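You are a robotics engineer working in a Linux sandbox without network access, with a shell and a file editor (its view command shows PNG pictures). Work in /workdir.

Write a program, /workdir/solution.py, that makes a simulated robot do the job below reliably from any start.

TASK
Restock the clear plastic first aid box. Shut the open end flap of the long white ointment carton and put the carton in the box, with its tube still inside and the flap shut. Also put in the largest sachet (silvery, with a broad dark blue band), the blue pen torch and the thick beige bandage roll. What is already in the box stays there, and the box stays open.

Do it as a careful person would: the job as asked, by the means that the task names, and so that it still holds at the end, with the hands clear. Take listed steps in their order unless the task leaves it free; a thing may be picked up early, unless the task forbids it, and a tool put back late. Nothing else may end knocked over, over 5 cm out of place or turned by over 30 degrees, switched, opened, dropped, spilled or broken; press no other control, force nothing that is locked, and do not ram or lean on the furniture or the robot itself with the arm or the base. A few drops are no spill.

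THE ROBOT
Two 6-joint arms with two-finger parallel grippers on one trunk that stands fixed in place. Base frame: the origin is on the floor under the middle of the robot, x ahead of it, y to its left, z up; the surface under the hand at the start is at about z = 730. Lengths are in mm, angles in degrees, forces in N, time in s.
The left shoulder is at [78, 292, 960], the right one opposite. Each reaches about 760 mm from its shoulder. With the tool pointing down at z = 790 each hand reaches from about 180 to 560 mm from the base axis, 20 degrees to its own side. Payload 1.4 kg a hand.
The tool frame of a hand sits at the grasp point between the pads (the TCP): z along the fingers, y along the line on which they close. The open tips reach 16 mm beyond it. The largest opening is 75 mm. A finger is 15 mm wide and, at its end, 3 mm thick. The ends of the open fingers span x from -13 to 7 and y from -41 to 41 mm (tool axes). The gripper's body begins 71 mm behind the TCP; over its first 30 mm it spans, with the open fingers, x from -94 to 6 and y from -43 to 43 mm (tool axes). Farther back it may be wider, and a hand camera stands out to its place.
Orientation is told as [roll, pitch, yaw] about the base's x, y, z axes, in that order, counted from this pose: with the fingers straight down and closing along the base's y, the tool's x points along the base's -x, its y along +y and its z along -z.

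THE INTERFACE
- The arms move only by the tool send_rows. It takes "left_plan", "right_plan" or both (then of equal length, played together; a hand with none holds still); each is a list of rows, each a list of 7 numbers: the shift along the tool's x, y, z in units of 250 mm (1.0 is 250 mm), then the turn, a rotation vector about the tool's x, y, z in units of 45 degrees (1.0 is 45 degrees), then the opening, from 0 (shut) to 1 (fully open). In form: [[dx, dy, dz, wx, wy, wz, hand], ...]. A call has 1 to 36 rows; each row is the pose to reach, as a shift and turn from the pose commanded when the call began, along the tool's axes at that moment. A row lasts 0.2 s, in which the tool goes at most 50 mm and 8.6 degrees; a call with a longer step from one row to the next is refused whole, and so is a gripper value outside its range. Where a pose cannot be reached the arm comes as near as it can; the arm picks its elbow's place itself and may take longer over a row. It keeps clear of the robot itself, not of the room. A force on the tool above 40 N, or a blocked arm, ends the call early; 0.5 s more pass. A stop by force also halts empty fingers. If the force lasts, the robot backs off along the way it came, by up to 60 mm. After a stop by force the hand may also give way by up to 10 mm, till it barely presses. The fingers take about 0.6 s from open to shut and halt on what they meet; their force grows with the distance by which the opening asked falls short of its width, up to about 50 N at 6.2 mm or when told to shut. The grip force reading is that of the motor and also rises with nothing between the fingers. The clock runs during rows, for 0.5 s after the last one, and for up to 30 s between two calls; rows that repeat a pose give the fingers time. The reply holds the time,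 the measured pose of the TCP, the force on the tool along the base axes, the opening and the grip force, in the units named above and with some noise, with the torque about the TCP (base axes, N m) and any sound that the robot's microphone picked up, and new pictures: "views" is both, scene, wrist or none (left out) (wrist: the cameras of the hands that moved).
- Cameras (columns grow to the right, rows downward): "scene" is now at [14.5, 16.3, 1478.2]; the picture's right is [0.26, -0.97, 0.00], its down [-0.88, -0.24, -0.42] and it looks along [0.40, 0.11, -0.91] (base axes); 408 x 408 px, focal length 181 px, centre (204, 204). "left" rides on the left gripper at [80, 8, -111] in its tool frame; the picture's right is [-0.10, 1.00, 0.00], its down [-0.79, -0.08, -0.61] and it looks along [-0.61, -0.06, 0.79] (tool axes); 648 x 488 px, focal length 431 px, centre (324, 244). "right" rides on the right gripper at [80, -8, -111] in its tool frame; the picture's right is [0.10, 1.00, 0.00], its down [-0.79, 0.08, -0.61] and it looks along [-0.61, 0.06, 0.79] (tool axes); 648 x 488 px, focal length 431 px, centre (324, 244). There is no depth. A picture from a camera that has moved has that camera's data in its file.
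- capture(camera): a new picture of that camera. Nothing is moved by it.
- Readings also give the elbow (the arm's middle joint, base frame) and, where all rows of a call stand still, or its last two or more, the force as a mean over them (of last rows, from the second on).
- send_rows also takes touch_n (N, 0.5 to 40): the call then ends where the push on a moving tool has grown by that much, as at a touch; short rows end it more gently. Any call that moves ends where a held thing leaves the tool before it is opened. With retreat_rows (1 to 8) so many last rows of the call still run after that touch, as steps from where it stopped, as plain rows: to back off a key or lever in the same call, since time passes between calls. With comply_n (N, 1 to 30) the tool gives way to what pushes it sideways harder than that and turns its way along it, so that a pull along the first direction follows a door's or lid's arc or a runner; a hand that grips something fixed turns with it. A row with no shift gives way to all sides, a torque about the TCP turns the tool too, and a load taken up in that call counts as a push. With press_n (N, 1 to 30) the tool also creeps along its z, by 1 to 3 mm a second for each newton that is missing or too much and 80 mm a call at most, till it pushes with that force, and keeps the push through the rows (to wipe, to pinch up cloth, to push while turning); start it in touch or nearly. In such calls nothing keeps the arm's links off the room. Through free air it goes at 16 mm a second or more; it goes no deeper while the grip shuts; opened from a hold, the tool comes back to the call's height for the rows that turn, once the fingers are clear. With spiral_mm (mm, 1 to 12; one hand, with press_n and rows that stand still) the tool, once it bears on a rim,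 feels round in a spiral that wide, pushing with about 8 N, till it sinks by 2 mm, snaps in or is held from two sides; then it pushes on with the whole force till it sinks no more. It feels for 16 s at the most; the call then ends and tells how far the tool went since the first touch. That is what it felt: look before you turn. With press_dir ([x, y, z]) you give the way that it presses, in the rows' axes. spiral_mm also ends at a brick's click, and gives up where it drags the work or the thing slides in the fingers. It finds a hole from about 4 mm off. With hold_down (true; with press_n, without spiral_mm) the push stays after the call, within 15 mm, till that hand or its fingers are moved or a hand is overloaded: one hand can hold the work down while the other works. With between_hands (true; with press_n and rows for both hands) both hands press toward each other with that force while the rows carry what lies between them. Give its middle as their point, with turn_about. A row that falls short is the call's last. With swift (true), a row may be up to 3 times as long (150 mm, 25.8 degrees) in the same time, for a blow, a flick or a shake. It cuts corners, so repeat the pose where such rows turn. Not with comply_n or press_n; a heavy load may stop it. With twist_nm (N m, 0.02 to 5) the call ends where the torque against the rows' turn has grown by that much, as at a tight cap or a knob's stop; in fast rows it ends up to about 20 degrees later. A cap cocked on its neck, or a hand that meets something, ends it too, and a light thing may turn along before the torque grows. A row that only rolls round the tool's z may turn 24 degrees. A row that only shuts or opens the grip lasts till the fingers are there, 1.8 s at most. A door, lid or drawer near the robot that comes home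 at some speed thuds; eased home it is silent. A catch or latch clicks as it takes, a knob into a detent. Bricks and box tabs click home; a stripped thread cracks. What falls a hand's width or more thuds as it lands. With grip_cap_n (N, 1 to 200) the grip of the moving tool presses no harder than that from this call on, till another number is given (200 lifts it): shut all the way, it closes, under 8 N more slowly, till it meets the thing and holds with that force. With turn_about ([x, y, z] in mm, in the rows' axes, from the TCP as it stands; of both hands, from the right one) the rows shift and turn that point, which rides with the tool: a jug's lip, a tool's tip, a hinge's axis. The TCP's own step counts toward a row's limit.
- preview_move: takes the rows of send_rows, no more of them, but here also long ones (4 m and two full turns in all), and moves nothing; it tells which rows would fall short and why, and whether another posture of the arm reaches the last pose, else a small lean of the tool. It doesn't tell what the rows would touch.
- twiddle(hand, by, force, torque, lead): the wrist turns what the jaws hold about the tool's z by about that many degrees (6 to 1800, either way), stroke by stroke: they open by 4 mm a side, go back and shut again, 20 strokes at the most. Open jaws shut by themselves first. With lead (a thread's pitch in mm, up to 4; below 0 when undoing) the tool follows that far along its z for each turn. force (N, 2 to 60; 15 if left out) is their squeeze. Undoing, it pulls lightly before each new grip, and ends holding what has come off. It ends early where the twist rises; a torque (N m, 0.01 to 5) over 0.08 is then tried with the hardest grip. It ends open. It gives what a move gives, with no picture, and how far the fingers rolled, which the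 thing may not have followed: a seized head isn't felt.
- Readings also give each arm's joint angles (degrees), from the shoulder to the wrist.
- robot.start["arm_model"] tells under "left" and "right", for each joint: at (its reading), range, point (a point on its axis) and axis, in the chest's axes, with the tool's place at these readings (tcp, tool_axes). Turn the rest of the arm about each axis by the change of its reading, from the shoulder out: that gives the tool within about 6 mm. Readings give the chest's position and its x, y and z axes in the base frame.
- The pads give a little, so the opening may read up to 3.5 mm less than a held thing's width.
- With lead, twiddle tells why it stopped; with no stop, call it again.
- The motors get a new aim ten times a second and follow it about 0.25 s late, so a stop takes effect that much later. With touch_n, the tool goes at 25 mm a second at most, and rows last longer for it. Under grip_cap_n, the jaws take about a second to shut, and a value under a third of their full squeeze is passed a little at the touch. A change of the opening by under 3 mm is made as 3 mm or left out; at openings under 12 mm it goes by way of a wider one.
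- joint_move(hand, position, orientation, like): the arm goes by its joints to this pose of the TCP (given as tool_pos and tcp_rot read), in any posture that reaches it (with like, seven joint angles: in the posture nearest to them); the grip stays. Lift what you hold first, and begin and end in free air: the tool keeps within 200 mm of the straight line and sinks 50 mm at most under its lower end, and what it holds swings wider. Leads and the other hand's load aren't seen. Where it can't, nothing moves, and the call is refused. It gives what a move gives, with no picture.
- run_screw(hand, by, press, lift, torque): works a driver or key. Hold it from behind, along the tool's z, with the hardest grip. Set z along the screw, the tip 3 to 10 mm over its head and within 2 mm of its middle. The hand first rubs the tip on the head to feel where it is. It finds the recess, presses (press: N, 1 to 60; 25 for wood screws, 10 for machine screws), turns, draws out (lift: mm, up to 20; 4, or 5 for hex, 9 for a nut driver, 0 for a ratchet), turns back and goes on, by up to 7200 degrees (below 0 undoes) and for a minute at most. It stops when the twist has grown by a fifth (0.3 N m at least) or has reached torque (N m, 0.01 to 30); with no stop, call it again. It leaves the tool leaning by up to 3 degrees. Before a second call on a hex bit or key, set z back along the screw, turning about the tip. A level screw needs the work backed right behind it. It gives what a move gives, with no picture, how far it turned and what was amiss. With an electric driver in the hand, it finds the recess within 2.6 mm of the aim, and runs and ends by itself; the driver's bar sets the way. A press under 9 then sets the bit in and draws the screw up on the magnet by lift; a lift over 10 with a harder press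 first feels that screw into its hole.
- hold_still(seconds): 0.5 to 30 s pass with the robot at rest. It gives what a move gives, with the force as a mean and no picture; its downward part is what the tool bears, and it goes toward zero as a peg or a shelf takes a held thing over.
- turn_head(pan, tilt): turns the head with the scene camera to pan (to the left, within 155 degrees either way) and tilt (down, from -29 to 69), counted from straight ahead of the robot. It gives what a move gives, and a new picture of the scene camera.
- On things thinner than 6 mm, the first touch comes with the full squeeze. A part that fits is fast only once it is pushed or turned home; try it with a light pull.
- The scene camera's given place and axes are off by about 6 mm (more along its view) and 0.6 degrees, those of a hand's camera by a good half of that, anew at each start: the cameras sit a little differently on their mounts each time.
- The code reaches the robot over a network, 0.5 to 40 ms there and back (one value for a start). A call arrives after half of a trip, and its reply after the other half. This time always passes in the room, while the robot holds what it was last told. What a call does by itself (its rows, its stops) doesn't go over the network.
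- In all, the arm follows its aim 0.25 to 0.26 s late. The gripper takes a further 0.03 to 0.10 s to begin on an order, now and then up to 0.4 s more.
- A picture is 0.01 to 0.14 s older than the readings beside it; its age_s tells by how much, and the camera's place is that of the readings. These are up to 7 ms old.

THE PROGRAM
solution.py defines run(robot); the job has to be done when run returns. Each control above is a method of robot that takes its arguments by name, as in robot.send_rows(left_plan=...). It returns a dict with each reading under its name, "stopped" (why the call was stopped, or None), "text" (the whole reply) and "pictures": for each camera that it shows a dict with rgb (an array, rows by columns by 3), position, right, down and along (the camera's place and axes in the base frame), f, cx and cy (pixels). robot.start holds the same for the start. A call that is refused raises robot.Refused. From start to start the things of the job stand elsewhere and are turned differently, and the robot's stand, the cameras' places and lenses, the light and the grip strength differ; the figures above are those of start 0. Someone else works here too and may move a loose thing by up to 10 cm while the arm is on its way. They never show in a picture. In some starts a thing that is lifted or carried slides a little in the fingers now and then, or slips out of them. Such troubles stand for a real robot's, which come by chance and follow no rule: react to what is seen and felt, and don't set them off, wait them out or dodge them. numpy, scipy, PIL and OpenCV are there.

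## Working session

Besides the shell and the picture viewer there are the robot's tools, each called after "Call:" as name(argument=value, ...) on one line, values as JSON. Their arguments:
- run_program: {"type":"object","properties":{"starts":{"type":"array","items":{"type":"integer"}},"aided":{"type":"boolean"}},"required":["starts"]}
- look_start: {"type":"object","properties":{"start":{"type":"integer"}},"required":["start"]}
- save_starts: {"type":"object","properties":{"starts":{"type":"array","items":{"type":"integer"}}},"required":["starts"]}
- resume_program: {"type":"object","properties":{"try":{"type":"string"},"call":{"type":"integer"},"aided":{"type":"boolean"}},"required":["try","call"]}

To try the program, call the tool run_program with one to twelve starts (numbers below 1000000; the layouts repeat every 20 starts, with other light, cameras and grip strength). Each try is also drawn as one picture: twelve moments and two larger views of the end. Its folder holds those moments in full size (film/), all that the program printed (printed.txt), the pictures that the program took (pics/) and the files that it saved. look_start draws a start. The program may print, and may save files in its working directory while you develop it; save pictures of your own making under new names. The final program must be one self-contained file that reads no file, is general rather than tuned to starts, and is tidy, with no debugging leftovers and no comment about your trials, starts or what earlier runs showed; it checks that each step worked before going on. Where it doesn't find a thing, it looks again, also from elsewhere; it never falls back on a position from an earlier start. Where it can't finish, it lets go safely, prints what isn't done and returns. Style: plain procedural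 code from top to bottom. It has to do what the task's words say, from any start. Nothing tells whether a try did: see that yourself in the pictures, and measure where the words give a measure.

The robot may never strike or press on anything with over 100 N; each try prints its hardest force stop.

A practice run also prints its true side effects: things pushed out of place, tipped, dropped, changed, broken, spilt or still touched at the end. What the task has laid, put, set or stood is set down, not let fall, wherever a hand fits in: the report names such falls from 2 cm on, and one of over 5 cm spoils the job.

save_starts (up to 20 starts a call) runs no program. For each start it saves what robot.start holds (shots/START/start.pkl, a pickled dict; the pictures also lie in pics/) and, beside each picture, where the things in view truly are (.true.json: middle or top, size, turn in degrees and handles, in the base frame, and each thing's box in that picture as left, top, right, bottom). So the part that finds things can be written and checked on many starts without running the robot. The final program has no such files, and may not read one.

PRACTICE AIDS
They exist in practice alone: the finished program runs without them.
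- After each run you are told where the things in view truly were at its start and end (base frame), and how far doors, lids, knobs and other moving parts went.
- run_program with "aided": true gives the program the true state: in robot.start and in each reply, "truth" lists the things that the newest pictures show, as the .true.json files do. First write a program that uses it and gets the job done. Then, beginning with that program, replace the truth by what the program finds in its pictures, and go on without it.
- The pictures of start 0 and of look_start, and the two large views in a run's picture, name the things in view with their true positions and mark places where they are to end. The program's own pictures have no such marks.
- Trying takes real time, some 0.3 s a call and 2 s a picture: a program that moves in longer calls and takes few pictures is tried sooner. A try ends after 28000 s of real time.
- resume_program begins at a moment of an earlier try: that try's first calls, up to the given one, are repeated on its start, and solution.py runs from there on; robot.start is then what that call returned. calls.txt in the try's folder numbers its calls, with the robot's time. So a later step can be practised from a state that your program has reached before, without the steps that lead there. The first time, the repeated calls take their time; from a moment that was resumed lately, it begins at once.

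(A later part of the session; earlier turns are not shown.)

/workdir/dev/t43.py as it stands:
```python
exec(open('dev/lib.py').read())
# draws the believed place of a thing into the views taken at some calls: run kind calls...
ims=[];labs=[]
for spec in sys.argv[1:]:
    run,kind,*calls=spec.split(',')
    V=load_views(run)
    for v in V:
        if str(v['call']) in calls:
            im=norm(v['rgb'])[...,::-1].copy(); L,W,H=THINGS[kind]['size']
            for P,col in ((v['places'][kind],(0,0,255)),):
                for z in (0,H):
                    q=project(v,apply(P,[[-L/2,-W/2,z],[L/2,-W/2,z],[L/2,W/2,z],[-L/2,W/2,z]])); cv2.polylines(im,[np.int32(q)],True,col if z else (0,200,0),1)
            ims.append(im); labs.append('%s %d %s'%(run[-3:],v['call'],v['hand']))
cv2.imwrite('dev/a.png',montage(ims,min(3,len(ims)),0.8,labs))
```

```bash
cd /workdir && sed -n '/^10[0-9] /p' runs/024_start410/log.txt | cut -c1-170; echo; sed -n '/^18[4-9] /p;/^19[0-9] /p' runs/024_start417/log.txt | cut -c1-170
```

```text
100    play 2 r tcp [404.2  21.7 769.1] F [-1.1 -0.1  1. ] w 48.0 g 0.1 err [ 1.6 -0.9 -0. ] 
101    play 2 r tcp [403.4  21.5 763. ] F [-1.8 -0.9  2.9] w 48.0 g 0.0 err [ 0.8 -1.  -0.3] 
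102    play 2 r tcp [403.7  20.6 755.8] F [-0.8 -0.4  2.4] w 48.0 g 0.0 err [ 1.  -1.9 -1.5] 
103    play 2 r tcp [404.3  21.2 751.4] F [-0.4  0.   2.7] w 48.0 g 0.1 err [ 1.6 -1.3 -0. ] 
103    lower -0.0 r tcp [404.3  21.2 751.4] F [-0.4  0.   2.7] w 48.0 g 0.1
104   refine carton 1 fit 0.69 [405.3  24.  730. ] -137.0 d [0.7 0.7]
104   refine carton 1 fit 0.69 [405.3  24.  730. ] -137.0 d [0.7 0.7]
104   TRACK carton fit 0.69 d [0.7 0.7] -0.5
105    hold 0.0 r tcp [404.1  20.8 750.7] F [-0.3 -0.3  0.5] w 30.4 g 8.0
106    hold 0.0 r tcp [404.1  20.8 750.7] F [-0.2  1.6  1.7] w 30.4 g 8.5
107    TEXT heard: thud | stopped in row 12 (right hand): the held thing left the tool; the commanded pose is now the measured one stopped in row 12 (right hand): the hel
107 PRINT Looking again, since a hand was stopped: stopped in row 12 (right hand): the held thing left the tool; the commanded pose is now the measured one
107    rise l tcp [214.7 330.7 992.1] F [-0.6 -1.  -0.6] w 75.0 g 0.0 
108    hold 14.0 r tcp [403.9  21.3 851.7] F [-0.5 -0.4 -0.7] w 13.9 g 0.0
108    rise r tcp [403.9  21.3 851.7] F [-0.5 -0.4 -0.7] w 13.9 g 0.0 

184    play 2 l tcp [ 225.8 -116.3  750.3] F [-1.3  2.   5.4] w 40.5 g 0.1 err [0.3 0.1 7.3] 
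184    lower 1.9 l tcp [ 225.8 -116.3  750.3] F [-1.3  2.   5.4] w 40.5 g 0.1
185   refine torch 1 fit 0.76 [ 234.5 -117.2  730. ] -5.5 d [11.3 -0. ]
185   refine torch 1 fit 0.76 [ 234.5 -117.2  730. ] -5.5 d [-0.7  0. ]
185   TRACK torch fit 0.76 d [11.3 -0. ] -0.5
186    hold 0.0 l tcp [ 225.6 -115.9  750.3] F [-0.6  1.5  4.1] w 18.8 g 14.8
187    hold 0.0 l tcp [ 225.6 -115.9  750.3] F [-0.6  0.8  3.7] w 18.8 g 14.9
188    TEXT stopped in row 10 (left hand): the held thing left the tool; the commanded pose is now the measured one stopped in row 10 (left hand): the held thing left the
188    play 12 l tcp [ 228.1 -114.6  824. ] F [-0.4  1.   0.8] w 0.0 g 12.2 err [  2.6   1.2 -35.6] stopped in row 10 (left hand): the held thing left the tool; the comma
188 PRINT Looking again, since a hand was stopped: stopped in row 10 (left hand): the held thing left the tool; the commanded pose is now the measured one
189    hold 14.0 l tcp [ 227.7 -114.   824.2] F [-2.1  3.8 -1.1] w 14.0 g 0.0
190    rise l tcp [ 226.5 -112.3  850.3] F [-1.   0.7 -1.7] w 14.0 g 0.1 
190    rise r tcp [ 215.8 -329.7  990.3] F [ 1.2 -0.1 -0.2] w 75.0 g 0.1 
193  changed 0 31
193 == STATE torch clock 328.1
195   refine torch 1 fit 0.88 [ 223.9 -119.5  730. ] -19.0 d [ 0.7 -0. ]
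195   refine torch 1 fit 0.85 [ 220.1 -118.1  730. ] 161.0 d [ 3.3 -0. ]
195   refine torch 1 fit 0.43 [ 224.1 -117.5  730. ] -9.9 d [-1.3 -3.3]
195  spot torch True [ 223.9 -119.5  730. ] -19.0
195  located torch True shut True
195  plan_take torch left [-8.  12.  -0.8] 4.4
197    above l tcp [ 228.8 -110.4  852.5] F [-7.  11.1 -0.9] w 40.0 g 0.0
198    play 4 l tcp [ 230.  -114.8  795.5] F [-1.6  3.5  0.8] w 40.0 g 0.0 err [ 1.2 -0.8  1.5] 
199   refine torch 1 fit 0.87 [ 224.1 -116.8  730. ] -18.5 d [-0.7  2.7]
199   refine torch 1 fit 0.87 [ 224.1 -116.8  730. ] -18.5 d [-0.7  0.7]
199   TRACK torch fit 0.87 d [-0.7  2.7] 0.5
```

```bash
cd /workdir && ls runs/024_start417/film; grep -nE "^ *18[6-9]" runs/024_start417/calls.txt | cut -c1-200; python3 dev/t43.py 024_start417,torch,185,195 024_start403,torch,178,182,184,186
```

```text
00_0s.png
01_16s.png
02_50s.png
03_70s.png
04_118s.png
05_151s.png
06_180s.png
07_225s.png
08_265s.png
09_317s.png
10_396s.png
11_449s.png
186:186 313.5 s send_rows
187:187 314.4 s send_rows
188:188 317.3 s send_rows
189:189 318.7 s send_rows
```

View /workdir/dev/a.png

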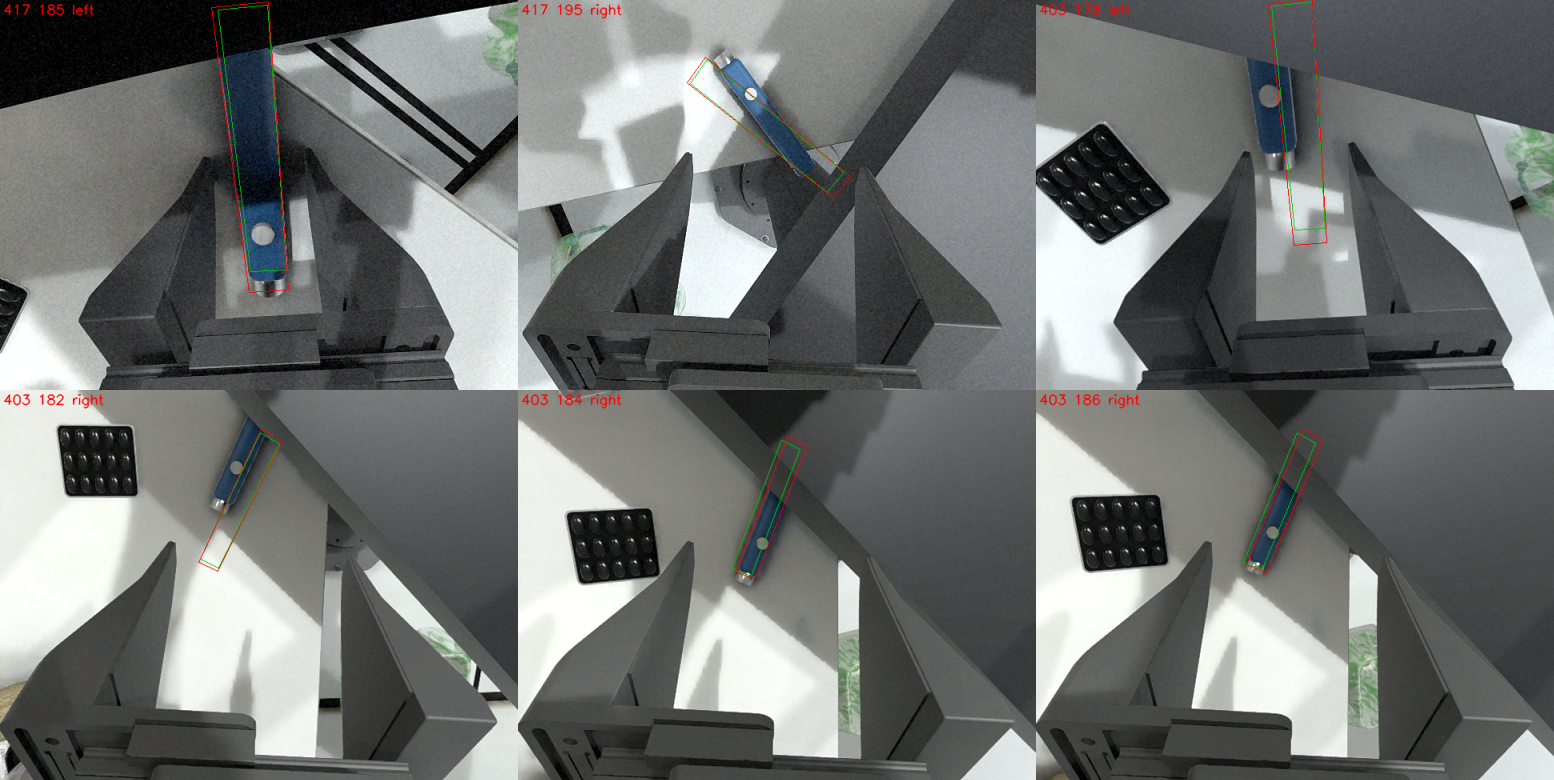

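```bash
cd /workdir && wc -l src/*.py && cat src/10_head.py src/20_arm.py
```

```text
   95 src/10_head.py
  158 src/20_arm.py
  176 src/30_move.py
  157 src/40_calib.py
  145 src/50_find.py
  123 src/60_survey.py
  203 src/70_plan.py
   58 src/80_flap.py
  252 src/90_job.py
 1367 total
"""Restock the first aid box: shut the ointment carton, then put it, the sachet, the torch and the bandage in the box.

Lengths are in mm and angles in degrees. A pose is a pair (position, axes as matrix columns) in the base frame.
"""
import functools
import itertools

import cv2
import numpy as np

HANDS = ("left", "right")
TABLE = 730.0
UP = np.array([0.0, 0.0, 1.0])
JOINTS = [0, 1, 3, 4, 5, 6]
FINGERS_DOWN = np.diag([-1.0, 1.0, -1.0])
OPEN = 75.0
TIP = np.array([6.3, 0.0, 14.8])
TIP_SPAN = 78.7
WRIST = np.array([-44.5, 0.0, -166.0])
WRIST_LINK = 73.8
TRUNK_PLATE = ((-65, -420, 790), (163, 420, 861))
FRICTION_LAG = np.array([0.15, 0.45, 0.36, 0.18, 0.26, 0.26])


class Trouble(Exception):
    """A step did not work out."""


# ---------------------------------------------------------------- geometry

def turn(vector):
    return cv2.Rodrigues(np.radians(np.asarray(vector, float)))[0]


def turn_of(axes):
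    return np.degrees(cv2.Rodrigues(np.asarray(axes, float))[0].ravel())


def about_z(angle):
    return turn([0, 0, angle])


def unit(vector):
    return vector / np.linalg.norm(vector, axis=-1, keepdims=True)


def length(vector):
    return float(np.linalg.norm(vector))


def wrap(angle, period=360.0):
    return (angle + period / 2) % period - period / 2


def apply(pose, points):
    return np.asarray(points, float) @ pose[1].T + pose[0]


def local(pose, points):
    return (np.asarray(points, float) - pose[0]) @ pose[1]


def compose(outer, inner):
    return apply(outer, inner[0]), outer[1] @ inner[1]


def invert(pose):
    return -pose[0] @ pose[1], pose[1].T


def shifted(pose, shift):
    return pose[0] + shift, pose[1]


def between(a, b, part):
    return a[0] + (b[0] - a[0]) * part, turn(turn_of(b[1] @ a[1].T) * part) @ a[1]


def square_up(axes):
    u, _, v = np.linalg.svd(np.asarray(axes, float))
    return u @ v


def heading(axes):
    return float(np.degrees(np.arctan2(axes[1, 0], axes[0, 0])))


def flat_pose(x, y, z, yaw):
    return np.array([x, y, z], float), about_z(yaw)


def laid_flat(pose, z=TABLE):
    return flat_pose(pose[0][0], pose[0][1], z, heading(pose[1]))


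# ---------------------------------------------------------------- arm model

def read_pose(reply, hand):
    roll, pitch, yaw = reply[hand + "_tcp_rot"]
    axes = about_z(yaw) @ turn([0, pitch, 0]) @ turn([roll, 0, 0]) @ FINGERS_DOWN
    return np.array(reply[hand + "_tool_pos"], float), axes


def given_pose(picture):
    return np.array(picture["position"], float), square_up(np.c_[picture["right"], picture["down"], picture["along"]])


def make_arm(start, hand):
    """The chain of one arm, its camera mount, its calibration and what it was last told."""
    model, chest = start["arm_model"][hand], np.array(start["chest position"], float)
    arm = {"name": hand, "at": np.array(model["at"])[JOINTS], "range": np.array(model["range"])[JOINTS],
           "points": np.array(model["point"])[JOINTS] + chest, "axes": unit(np.array(model["axis"], float)[JOINTS]),
           "tool": (np.array(model["tcp"]) + chest, square_up(np.array(model["tool_axes"]).T)),
           "mount": compose(invert(read_pose(start, hand)), given_pose(start["pictures"][hand])),
           "errors": np.zeros(len(ERROR_SPREAD)), "told": np.array(start[hand + "_joint angles"])[JOINTS],
           "lead": np.zeros(6), "opening": OPEN}
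    arm["bare"] = bare_angles(arm, arm["tool"])
    arm["sense"] = np.sign(bare_angles(arm, chain(arm, arm["at"] + 1)[0]) - arm["bare"])
    return arm


def chain(arm, joints):
    """The tool's pose and the joints' points and axes at these angles."""
    shift, axes, points, hinges = np.zeros(3), np.eye(3), np.empty((6, 3)), np.empty((6, 3))
    for i, (point, axis, angle) in enumerate(zip(arm["points"], arm["axes"], np.radians(joints - arm["at"]))):
        points[i], hinges[i] = axes @ point + shift, axes @ axis
        axes = axes @ cv2.Rodrigues(axis * angle)[0]
        shift = points[i] - axes @ point
    return compose((shift, axes), arm["tool"]), points, hinges


def bare_angles(arm, pose):
    """Swing, lift, bend, pitch, sway and roll of an ideal arm at one pose or many; not a number where out of reach."""
    points, (place, axes) = arm["points"], pose
    upper, fore = length(points[2] - points[1]), length(points[3] - points[2])
    wrist = place + axes @ WRIST - points[0]
    swing = np.arctan2(wrist[..., 1], wrist[..., 0])
    outward = np.cos(swing)[..., None] * axes[..., 0, :] + np.sin(swing)[..., None] * axes[..., 1, :]
    sideways = np.cos(swing) * axes[..., 1, 2] - np.sin(swing) * axes[..., 0, 2]
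    pitch = np.arctan2(outward[..., 2], axes[..., 2, 2]) % (2 * np.pi)
    out = np.hypot(wrist[..., 0], wrist[..., 1]) - length((points[1] - points[0])[:2]) - WRIST_LINK * np.sin(pitch)
    up = wrist[..., 2] - (points[1] - points[0])[2] - WRIST_LINK * np.cos(pitch)
    cosine = (out ** 2 + up ** 2 - upper ** 2 - fore ** 2) / (2 * upper * fore)
    bend = np.arccos(np.where(np.abs(cosine) < 1, cosine, np.nan))
    lift = np.arctan2(out, up) - np.arctan2(fore * np.sin(bend), upper + fore * np.cos(bend))
    hinge = np.sin(pitch)[..., None] * axes[..., 2, :] - np.cos(pitch)[..., None] * outward
    roll = np.arctan2(hinge[..., 1], -hinge[..., 0])
    return np.degrees(np.stack([swing, lift, bend, pitch - lift - bend, np.arcsin(sideways), roll], axis=-1))


def rough_angles(arm, pose):
    """About what the motors read when the tool truly is at one pose or many."""
    foot = invert(footing(arm, arm["errors"]))
    return arm["at"] + arm["sense"] * (bare_angles(arm, compose(foot, pose)) - arm["bare"]) - arm["errors"][:6]


# How far off the arm may be: its joints' zeros, their sag per 100 mm of lever, the camera's turn on its mount,
# the tilt of the arm's foot and its shift.
ERROR_SPREAD = np.array([1.0, 2.0, 2.5, 2.5, 1.5, 2.5, 0.01, 0.2, 0.4, 0.6, 0.8, 0.5, 0.3, 0.3, 0.3, 1.0, 1.0, 6.0, 6.0, 6.0])


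def joint_errors(arm, joints, errors):
    tool, points, hinges = chain(arm, joints)
    lever = np.cross(apply(tool, [-30, 0, -110]) - points, -UP) / 100
    return errors[:6] + errors[6:12] * (hinges * lever).sum(axis=1)


def footing(arm, errors):
    tilt = turn([errors[15], errors[16], 0])
    return arm["points"][0] - tilt @ arm["points"][0] + errors[17:20], tilt


def true_pose(arm, joints, errors=None):
    """Where the tool truly is when the motors read these angles."""
    errors = arm["errors"] if errors is None else errors
    return compose(footing(arm, errors), chain(arm, joints + joint_errors(arm, joints, errors))[0])


def camera_pose(arm, joints, errors=None):
    errors = arm["errors"] if errors is None else errors
    twist = turn(errors[12:15])
    return compose(true_pose(arm, joints, errors), compose((TIP - twist @ TIP, twist), arm["mount"]))


def slack(arm, joints):
    """How many degrees the joints keep from their ends; not a number where they are out of reach."""
    return np.minimum(joints - arm["range"][:, 0], arm["range"][:, 1] - joints).min(axis=-1)


def motor_angles(arm, pose, margin=1.0):
    """What the motors read when the tool truly is at a pose; None where that is out of reach."""
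    joints = wanted = rough_angles(arm, pose)
    for _ in range(2):
        if not slack(arm, joints) > -5:
            return None
        joints = joints + wanted - rough_angles(arm, true_pose(arm, joints))
    return joints if slack(arm, joints) > margin else None


@functools.lru_cache(maxsize=None)
def hand_balls(opening):
    """Balls (x, y, z, radius in tool axes) that fill the fingers, the gripper's body, its camera and the wrist."""
    balls = []
    for z, side in itertools.product((16, 11, 5, -2, -9, -16, -24, -32, -40, -48, -56, -70), (-1, 1)):
        thick = np.interp(-z, [-16, 2, 38, 63], [3, 5.5, 20, 26])
        back = np.interp(-z, [-16, 20, 40, 55], [-6, -33, -59, -94])
        for x in np.linspace(7, back, 2 + int(-back) // 20):
            balls += [(x, side * opening / 2, z, 0), (x, side * (opening / 2 + thick), z, 0)]
    balls += [(x, y, -86, 16) for x in np.linspace(-80, -8, 5) for y in (-30, -10, 10, 30)]
    balls += [(-44, 0, z, 38) for z in (-115, -140, -166, -195)]
    balls += [(10, 0, -115, 14), (30, 0, -122, 14), (55, 0, -126, 14), (86, -5, -124, 21), (86, 5, -124, 21)]
    return np.array(balls, float)


def placed(pose, balls):
    """Balls at one pose or many."""
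    middles = balls[:, :3] @ np.swapaxes(pose[1], -1, -2) + pose[0][..., None, :]
    return np.concatenate([middles, np.broadcast_to(balls[:, 3:], middles.shape[:-1] + (1,))], axis=-1)


def arm_balls(arm, joints, opening):
    """Balls in the base frame that fill a whole arm."""
    balls = placed(true_pose(arm, joints), hand_balls(round(opening)))
    points = chain(arm, joints)[1]
    links = np.vstack([np.linspace(points[i], points[i + 1], 7) for i in (1, 2)] + [points[4]])
    return np.vstack([balls, np.c_[links, np.full(len(links), 45.0)]])


def block(frame, low, high):
    """An obstacle between two corners in a frame."""
    return compose(frame, (np.add(low, high) / 2, np.eye(3))), np.subtract(high, low) / 2


def gap_to(balls, blocks):
    least = np.inf
    for pose, half in blocks:
        beyond = np.abs(local(pose, balls[..., :3])) - half
        gaps = np.linalg.norm(np.maximum(beyond, 0), axis=-1) + np.minimum(beyond.max(axis=-1), 0) - balls[..., 3]
        least = np.minimum(least, gaps.min(axis=-1))
    return least


def gap_to_trunk(arm, joints, balls):
    """How far balls that ride on the tool keep off the plate on which the arms stand: as read, and less strictly as calibrated."""
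    plate, bent = [block(flat_pose(0, 0, 0, 0), *TRUNK_PLATE)], joints + joint_errors(arm, joints, arm["errors"])
    return min(gap_to(placed(chain(arm, joints)[0], balls), plate), gap_to(placed(chain(arm, bent)[0], balls), plate) + 6)


def gap_between(balls, others):
    apart = np.linalg.norm(balls[:, None, :3] - others[None, :, :3], axis=2)
    return float((apart - balls[:, 3:] - others[:, 3]).min())
```

```bash
cd /workdir && cat src/30_move.py src/70_plan.py
```

```text
# ---------------------------------------------------------------- moving

def other(hand):
    return HANDS[1 - HANDS.index(hand)]


def nearest_first(bot, point):
    return sorted(HANDS, key=lambda hand: length(bot["arms"][hand]["points"][0] - point))


def joints_of(bot, hand):
    return np.array(bot["reply"][hand + "_joint angles"])[JOINTS]


def pose_of(bot, hand):
    return true_pose(bot["arms"][hand], joints_of(bot, hand))


def balls_of(bot, hand):
    return arm_balls(bot["arms"][hand], joints_of(bot, hand), bot["reply"][hand + "_width"])


def play(bot, hand, path, last=None):
    """Lead the motors through a list of joint angles, a row each and ahead of their friction. Tells what stopped them.

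    The path starts from where the arm is, or else carries on from the last angles of the path before it.
    """
    arm, aims = bot["arms"][hand], []
    last = joints_of(bot, hand) if last is None else last
    offset = arm["told"] - arm["lead"] - last
    for joints in path:
        arm["lead"] = np.clip(arm["lead"] + 3 * (joints - last), -FRICTION_LAG, FRICTION_LAG)
        aims.append(np.clip(joints + offset + arm["lead"], arm["range"][:, 0] + 0.2, arm["range"][:, 1] - 0.2))
        last = joints
    while aims:
        batch, aims = aims[:36], aims[36:]
        steps = [compose(invert(chain(arm, arm["told"])[0]), chain(arm, aim)[0]) for aim in batch]
        rows = [np.r_[step[0] / 250, turn_of(step[1]) / 45, arm["opening"] / OPEN].tolist() for step in steps]
        reply = bot["reply"] = bot["robot"].send_rows(**{hand + "_plan": rows})
        arm["told"] = batch[-1]
        if reply["stopped"] or "out of reach" in reply["text"]:
            arm["told"] = joints_of(bot, hand) + arm["lead"]
        if reply["stopped"]:
            return reply["stopped"]
    return None


def hold(bot, hand, opening, rows=1, **options):
    """Set the fingers' opening while the arm stands."""
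    arm = bot["arms"][hand]
    arm["opening"] = float(opening)
    bot["reply"] = bot["robot"].send_rows(**{hand + "_plan": [[0] * 6 + [opening / OPEN]] * rows}, **options)
    return bot["reply"][hand + "_width"]


def sweep(arm, start, goal, stride=38.0):
    """Joint angles from start to goal, evenly spaced in steps that a row can take."""
    probes = [chain(arm, start + (goal - start) * k / 12)[0] for k in range(13)]
    most = max(max(length(b[0] - a[0]) / stride, length(turn_of(b[1] @ a[1].T)) * 6.2 / stride) for a, b in zip(probes, probes[1:]))
    count = int(np.ceil(12 * most + 0.01))
    return [start + (goal - start) * k / count for k in range(1, count + 1)]


def line(arm, joints, goals, stride):
    """Joint angles along straight lines from the tool's pose at these angles through some goals; None if they are out of reach."""
    path = []
    for start, goal in zip([true_pose(arm, joints)] + goals, goals):
        count = int(np.ceil(max(length(goal[0] - start[0]), 6.2 * length(turn_of(goal[1] @ start[1].T))) / stride + 0.01))
        path += [motor_angles(arm, between(start, goal, k / count), 0.3) for k in range(1, count + 1)]
    return None if any(joints is None for joints in path) else path


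def must(stopped):
    if stopped:
        raise Trouble("a hand was stopped: " + stopped)


def slide(bot, hand, goals, stride=15.0, rows=99, until=None):
    """Move the tool straight through some true poses, so many rows a call, till a test of how far it went in a call holds."""
    arm = bot["arms"][hand]
    path = line(arm, joints_of(bot, hand), goals, stride)
    if path is None:
        raise Trouble("a pose is out of reach")
    for k in range(0, len(path), rows):
        before = pose_of(bot, hand)[0]
        must(play(bot, hand, path[k:k + rows], path[k - 1] if k else None))
        if until and until(pose_of(bot, hand)[0] - before):
            return True
    return False


def settle(bot, hand, goal, within=2.2, stride=15.0):
    """Move straight to a pose in free air and work off what the soft joints leave."""
    for _ in range(4):
        slide(bot, hand, [goal], stride)
        now = pose_of(bot, hand)
        if length(now[0] - goal[0]) < within and length(turn_of(now[1] @ goal[1].T)) < 0.6 * within:
            return


def lowest(arm, joints, balls):
    balls = placed(true_pose(arm, joints), balls)
    return float((balls[:, 2] - balls[:, 3]).min())


def route(bot, hand, start, goal, load=None, stride=38.0):
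    """A way by the joints that does not sag under its ends and keeps off the robot itself; None if there is none."""
    arm, others, opening = bot["arms"][hand], balls_of(bot, other(hand)), round(bot["arms"][hand]["opening"])
    balls = hand_balls(opening) if load is None else np.vstack([hand_balls(opening), load])

    def gaps(joints):
        return np.array([lowest(arm, joints, balls) - TABLE, gap_to_trunk(arm, joints, balls),
                         gap_between(arm_balls(arm, joints, opening), others)])

    needed = np.min([gaps(start) - 4, gaps(goal) - 4, [125, 15, 25]], axis=0)
    for back, bend in ((0, 0), (4, 0), (8, 0), (15, 4), (5, -10), (25, 5), (10, -20), (40, 10), (20, -30)):
        middle = (start + goal) / 2 + [0, -back, bend, 0, 0, 0]
        path = sweep(arm, start, middle, stride) + sweep(arm, middle, goal, stride)
        if all((gaps(joints) > needed).all() for joints in path):
            return path
    return None


def travel(bot, hand, goal, load=None, stride=38.0):
    """Go by the joints through free air."""
    path = route(bot, hand, joints_of(bot, hand), goal, load, stride)
    if path is None:
        raise Trouble("there is no free way for the " + hand + " arm")
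    must(play(bot, hand, path))


def park_angles(bot, hand):
    side = 1 if hand == "left" else -1
    return motor_angles(bot["arms"][hand], (np.array([215.0, 330.0 * side, TABLE + 260]), FINGERS_DOWN))


def park(bot, hand):
    if np.abs(park_angles(bot, hand) - joints_of(bot, hand)).max() > 6:
        travel(bot, hand, park_angles(bot, hand))


def look(bot, hand):
    """A new picture of a hand's camera, with the camera's true pose."""
    arm = bot["arms"][hand]
    view = dict(bot["robot"].capture(camera=hand)["pictures"][hand], hand=hand, joints=joints_of(bot, hand))
    view["pose"] = camera_pose(arm, view["joints"])
    view["free"] = free_pixels(arm, view, bot["reply"][hand + "_width"])
    view["white"] = table_white(view)
    return view


def viewpoints(bot, hand, spot, distances=(230, 290, 350), leans=(-10, 10, 30)):
    """Joint angles from which a hand's camera sees a spot, with the hand well above the table's things."""
    arm, others, found = bot["arms"][hand], balls_of(bot, other(hand)), []
    swing = np.degrees(np.arctan2(*(spot - arm["points"][0])[1::-1]))
    for distance, lean, sway, roll in itertools.product(distances, leans, (-18, 0, 18), (-70, -35, 0, 35, 70)):
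        axes = about_z(swing) @ turn([0, -lean, 0]) @ turn([sway, 0, 0]) @ about_z(roll) @ FINGERS_DOWN
        pose = (spot - axes @ (arm["mount"][0] + distance * unit(np.array([-0.42, 0, 0.91]))), axes)
        if pose[0][0] < 190 or pose[0][2] < TABLE + 115:
            continue
        joints = motor_angles(arm, pose, margin=5)
        if joints is None or lowest(arm, joints, hand_balls(OPEN)) < TABLE + 110:
            continue
        if gap_to_trunk(arm, joints, hand_balls(OPEN)) > 20 and gap_between(arm_balls(arm, joints, OPEN), others) > 50:
            found.append(joints)
    return found


def most_varied(choices, count):
    """Of a list of joint angles, so many that differ most, in an order that is short to go through."""
    picked = choices[:1]
    while 0 < len(picked) < min(count, len(choices)):
        picked.append(max(choices, key=lambda q: min(length((q - p) * [2, 1, 1, 1, 2, 0.7]) for p in picked)))
    return sorted(picked, key=lambda q: q[5])


# ---------------------------------------------------------------- choosing poses

# size: length, width and height. gap, loose: the opening on the way in, and to let go. low: the fingertips' height when they shut.
# sink: how much lower they feel for the table. force: the grip. held: the openings that show it is held.
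# rolls, yaws: how the grip may be turned on it. leeway: its pitch and roll when it is let go. spot: where in the box it goes best.
THINGS = {
    "carton": {"size": (118, 31, 25), "gap": 48, "loose": 39, "low": 4, "sink": 0, "force": 9, "held": (21, 36),
               "rolls": (0, -6, 6, -12, 12), "yaws": (0,), "leeway": (10, 12), "spot": (-14, 12)},
    "sachet": {"size": (110, 62, 5), "gap": 42, "loose": 32, "low": 0, "sink": 12, "force": 7, "held": (-1, 16),
               "rolls": (0,), "yaws": (0, -25, 25), "leeway": (20, 30), "spot": (32, 22)},
    "torch": {"size": (123, 19, 16), "gap": 40, "loose": 27, "low": 1.5, "sink": 4, "force": 12, "held": (11, 24),
              "rolls": (0, -8, 8, -16, 16), "yaws": (0,), "leeway": (12, 25), "spot": (-40, 15)},
    "bandage": {"size": (77, 42, 42), "gap": 56, "loose": 49, "low": 3, "sink": 0, "force": 8, "held": (18, 48),
                "rolls": (0, -12, 12, -20, 20, -28, 28), "yaws": (0,), "leeway": (18, 40), "spot": (32, 10)},
}
RIM = 77.0
HOVER = TABLE + RIM + 50
BED = 22.0
TAPE_ROLL = ((-72, -100, 0), (-24, -66, 50))
TORCH_KEY = ((-30, -6, -30), (30, 6, 18))


def tight(gap, needed, ample):
    """The cost of a gap: none where it is ample, 1 where it is just enough, endless below that."""
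    return np.where(gap >= needed, (np.maximum(ample - gap, 0) / (ample - needed)) ** 2, np.inf)


def cheapest(costs, judge, limit=50.0):
    """The number of the option that costs least once it is judged in full, and that cost; None where none will do."""
    best = None
    for k in np.argsort(costs):
        if costs[k] >= limit:
            break
        cost = costs[k] + judge(k)
        if cost < limit:
            best, limit = k, cost
    return best, np.inf if best is None else limit


def stacked(poses):
    return np.array([pose[0] for pose in poses]), np.array([pose[1] for pose in poses])


def stretch(arm, pose):
    """The cost of one pose or many in the joints: near their ends, or with the elbow almost straight."""
    joints = rough_angles(arm, pose)
    return tight(slack(arm, joints), 3, 9) + tight(joints[..., 2], 24, 50)


def strain(bot, hand, poses, opening, others=None):
    """How hard it is for an arm to pass through these poses: in its joints, and near the trunk or the other arm."""
    arm, worst = bot["arms"][hand], 0.0
    for pose in poses:
        joints = motor_angles(arm, pose)
        if joints is None:
            return np.inf
        cost = stretch(arm, pose) + tight(gap_to_trunk(arm, joints, hand_balls(round(opening))), 4, 16)
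        if others is not None:
            cost += tight(gap_between(arm_balls(arm, joints, opening), others), 12, 40)
        worst = max(worst, cost)
    return worst


def box_blocks(box):
    """The box's four walls with the lid under them."""
    return [block(box, (-85, -124, 0), (85, 124, 13))] + [
        block(compose(box, flat_pose(0, 0, 0, yaw)), (inner, -span, 0), (inner + 9, span, RIM))
        for yaw, inner, span in ((0, 73, 121), (180, 73, 121), (90, 112, 82), (270, 112, 82))]


def block_of(bot, kind, margin=0.0):
    long, wide, high = THINGS[kind]["size"]
    return block(bot["places"][kind], (-long / 2 - margin, -wide / 2 - margin, 0), (long / 2 + margin, wide / 2 + margin, high))


def over_box(bot, kind, margin=0.0):
    return (np.abs(local(bot["places"]["box"], bot["places"][kind][0])[:2]) < np.add([73, 112], margin)).all()


def obstacles(bot, but):
    """The box and the other things that are still on the table."""
    return box_blocks(bot["places"]["box"]) + [block_of(bot, kind) for kind in bot["places"] if kind not in bot["stowed"] + [but, "box"]]


def thing_balls(kind):
    long, wide, high = THINGS[kind]["size"]
    return np.array([(x, side * (wide - high) / 2, high / 2, high / 2) for x in np.linspace(high - long, long - high, 7) / 2 for side in (-1, 1)])


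def standing(axes, middle, low, opening):
    """The pose with these axes that has a point between its fingers and its lowest fingertip at a height."""
    depth = (middle[2] + (hand_balls(round(opening))[:8, :3] @ axes[2]).min() - low) / axes[2, 2]
    return middle - axes @ [0, 0, depth], axes


def way_out(pose, height):
    """From a pose, first along the pads and then straight up, till the TCP is at a height."""
    backed = shifted(pose, 35 * unit(UP - pose[1][:, 1] * pose[1][2, 1]))
    return [pose, backed, shifted(backed, max(height - backed[0][2], 0) * UP)]


def crowding(pose, opening, blocks):
    """How near a hand comes to the table, fingers aside, and to the obstacles, at a pose and on its way out of it."""
    balls, way = hand_balls(round(opening)), way_out(pose, pose[0][2] + 70)
    bulk = placed(pose, balls[balls[:, 2] < -30])
    cost = tight((bulk[:, 2] - bulk[:, 3]).min() - TABLE, 14, 40)
    return cost + 2 * tight(gap_to(np.vstack([placed(step, balls) for step in way + [between(*way[:2], 0.5)]]), blocks), 1, 14)


def carrying_height(kind, grasp, axes):
    """The TCP's height at which a thing, held with this grasp, is well above the box's rim."""
    balls = placed(compose((np.zeros(3), axes), grasp), thing_balls(kind))
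    return TABLE + RIM + 32 - min((balls[:, 2] - balls[:, 3]).min(), -18)


@functools.lru_cache(maxsize=None)
def berths(kind):
    """Poses that a thing may have in the box, in the box's frame, and what each costs."""
    thing, poses, costs = THINGS[kind], [], []
    balls, spots = thing_balls(kind), np.array(list(itertools.product(range(-48, 49, 8), range(-80, 81, 10))), float)
    for yaw, pitch, roll in itertools.product(range(0, 360, 30), (0, -0.5, 0.5, -1, 1), (0, -0.5, 0.5, -1, 1)):
        axes = about_z(yaw) @ turn([0, pitch * thing["leeway"][0], 0]) @ turn([roll * thing["leeway"][1], 0, 0])
        turned = balls[:, :3] @ axes.T
        turned[:, :2] -= turned[:, :2].mean(axis=0)
        places = np.c_[spots - (balls[:, :3] @ axes.T)[:, :2].mean(axis=0), np.full(len(spots), BED - (turned[:, 2] - balls[:, 3]).min())]
        plan = spots[:, None] + turned[:, :2]
        walls = ([70, 109] - np.abs(plan) - balls[:, 3:]).min(axis=(1, 2))
        tape = np.linalg.norm(plan - np.clip(plan, TAPE_ROLL[0][:2], TAPE_ROLL[1][:2]), axis=2) - balls[:, 3]
        cost = (tight(walls, 3, 12) + tight(tape.min(axis=1), 0, 10) + (((spots - thing["spot"]) / 40) ** 2).sum(axis=1)
                + pitch ** 2 + 0.5 * roll ** 2 + 0.7 * abs(np.cos(np.radians(yaw))))
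        poses += [(place, axes) for place in places[np.isfinite(cost)]]
        costs += list(cost[np.isfinite(cost)])
    return stacked(poses), np.array(costs)


def clutter(bot, kind, grasp, poses):
    """At many poses of a hand, the cost of its fingers and its load meeting what is stowed already; above all the torch's key."""
    hand = hand_balls(THINGS[kind]["loose"])
    fingers, load = placed(poses, hand[np.isin(hand[:, 2], (16, -9, -32))]), placed(poses, placed(grasp, thing_balls(kind)))
    inside = [name for name in bot["places"] if name not in (kind, "box", "sachet") and over_box(bot, name)]
    solid = [block_of(bot, name) for name in inside]
    cost = np.clip(-gap_to(fingers, solid) / 10, 0, 1) + (kind != "sachet") * np.clip(-gap_to(load, solid) / 8, 0, 2)
    keys = [block(bot["places"]["torch"], *TORCH_KEY)] if "torch" in inside else []
    return cost + 20 * np.clip(1 - np.minimum(gap_to(fingers, keys), gap_to(load, keys)) / 25, 0, 1) ** 2


def plan_put(bot, hand, kind, grasp, limit=50.0):
    """Where in the box a hand best lets go of a thing that it holds with a grasp: the hand's pose and the cost."""
    box, ((places, axes), costs) = bot["places"]["box"], berths(kind)
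    to_hand, opening, blocks = invert(grasp), THINGS[kind]["loose"], box_blocks(box) + [block(box, *TAPE_ROLL)]
    places, axes = apply(box, places + axes @ to_hand[0]), box[1] @ axes @ to_hand[1]
    costs = costs + 0.5 * stretch(bot["arms"][hand], (places, axes))
    places, axes, costs = places[costs < limit], axes[costs < limit], costs[costs < limit]

    def judge(k):
        pose = (places[k], axes[k])
        cost = crowding(pose, opening, blocks)
        return cost if cost == np.inf else cost + strain(bot, hand, way_out(pose, carrying_height(kind, grasp, axes[k]))[::2], opening)

    k, cost = cheapest(costs + clutter(bot, kind, grasp, (places, axes)), judge, limit)
    return None if k is None else (places[k], axes[k]), cost


def plan_lay(bot, hand, kind, grasp, places):
    """The hand's pose in which it best lays a held thing on the table, at or near one of some places; None where it cannot."""
    shifts, opening, blocks = list(itertools.product((0, -10, 10, -20, 20), repeat=2)), THINGS[kind]["loose"], obstacles(bot, kind)
    options = [(shifted(place, [x, y, 0]), k + np.hypot(x, y) / 10) for k, place in enumerate(places) for x, y in shifts]

    def judge(k):
        pose = compose(options[k][0], invert(grasp))
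        return (strain(bot, hand, way_out(pose, carrying_height(kind, grasp, pose[1])), opening) + crowding(pose, opening, blocks)
                + tight(gap_to(placed(options[k][0], thing_balls(kind)), blocks), 3, 15))

    k = cheapest([cost for _, cost in options], judge)[0]
    return None if k is None else compose(options[k][0], invert(grasp))


def grips_on(bot, hand, kind, place, daring=1.0):
    """The poses in which a hand can take a thing at a place, with their costs. Daring scales how far it may lean sideways."""
    thing, blocks, grips, costs = THINGS[kind], obstacles(bot, kind), [], []
    for yaw, flip, pitch, roll in itertools.product(thing["yaws"], (0, 180), (0, -12, 12, -22, 22, -32, 32), thing["rolls"]):
        axes = about_z(yaw) @ turn([roll * daring, 0, 0]) @ turn([0, pitch, 0]) @ about_z(flip) @ FINGERS_DOWN
        grip = compose(place, standing(axes, np.array([0, 0, thing["size"][2] / 2]), thing["low"], thing["gap"]))
        cost = strain(bot, hand, way_out(grip, HOVER), thing["gap"])
        if cost < np.inf:
            cost += crowding(grip, thing["gap"], blocks) + (pitch / 35) ** 2 + (roll / (1 + max(thing["rolls"]))) ** 2 + (yaw / 25) ** 2
        grips.append(grip)
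        costs.append(cost)
    return grips, costs


def plan_take(bot, kind, place):
    """The hand and the grip with which a thing at a place best gets into the box, and the cost; no hand where none can."""
    best = (None, None, 50.0)
    for hand in nearest_first(bot, bot["places"]["box"][0]):
        grips, costs = grips_on(bot, hand, kind, place)
        for k in np.argsort(costs):
            if costs[k] < best[2]:
                cost = costs[k] + plan_put(bot, hand, kind, compose(invert(grips[k]), place), best[2] - costs[k])[1]
                best = (hand, grips[k], cost) if cost < best[2] else best
    return best
```

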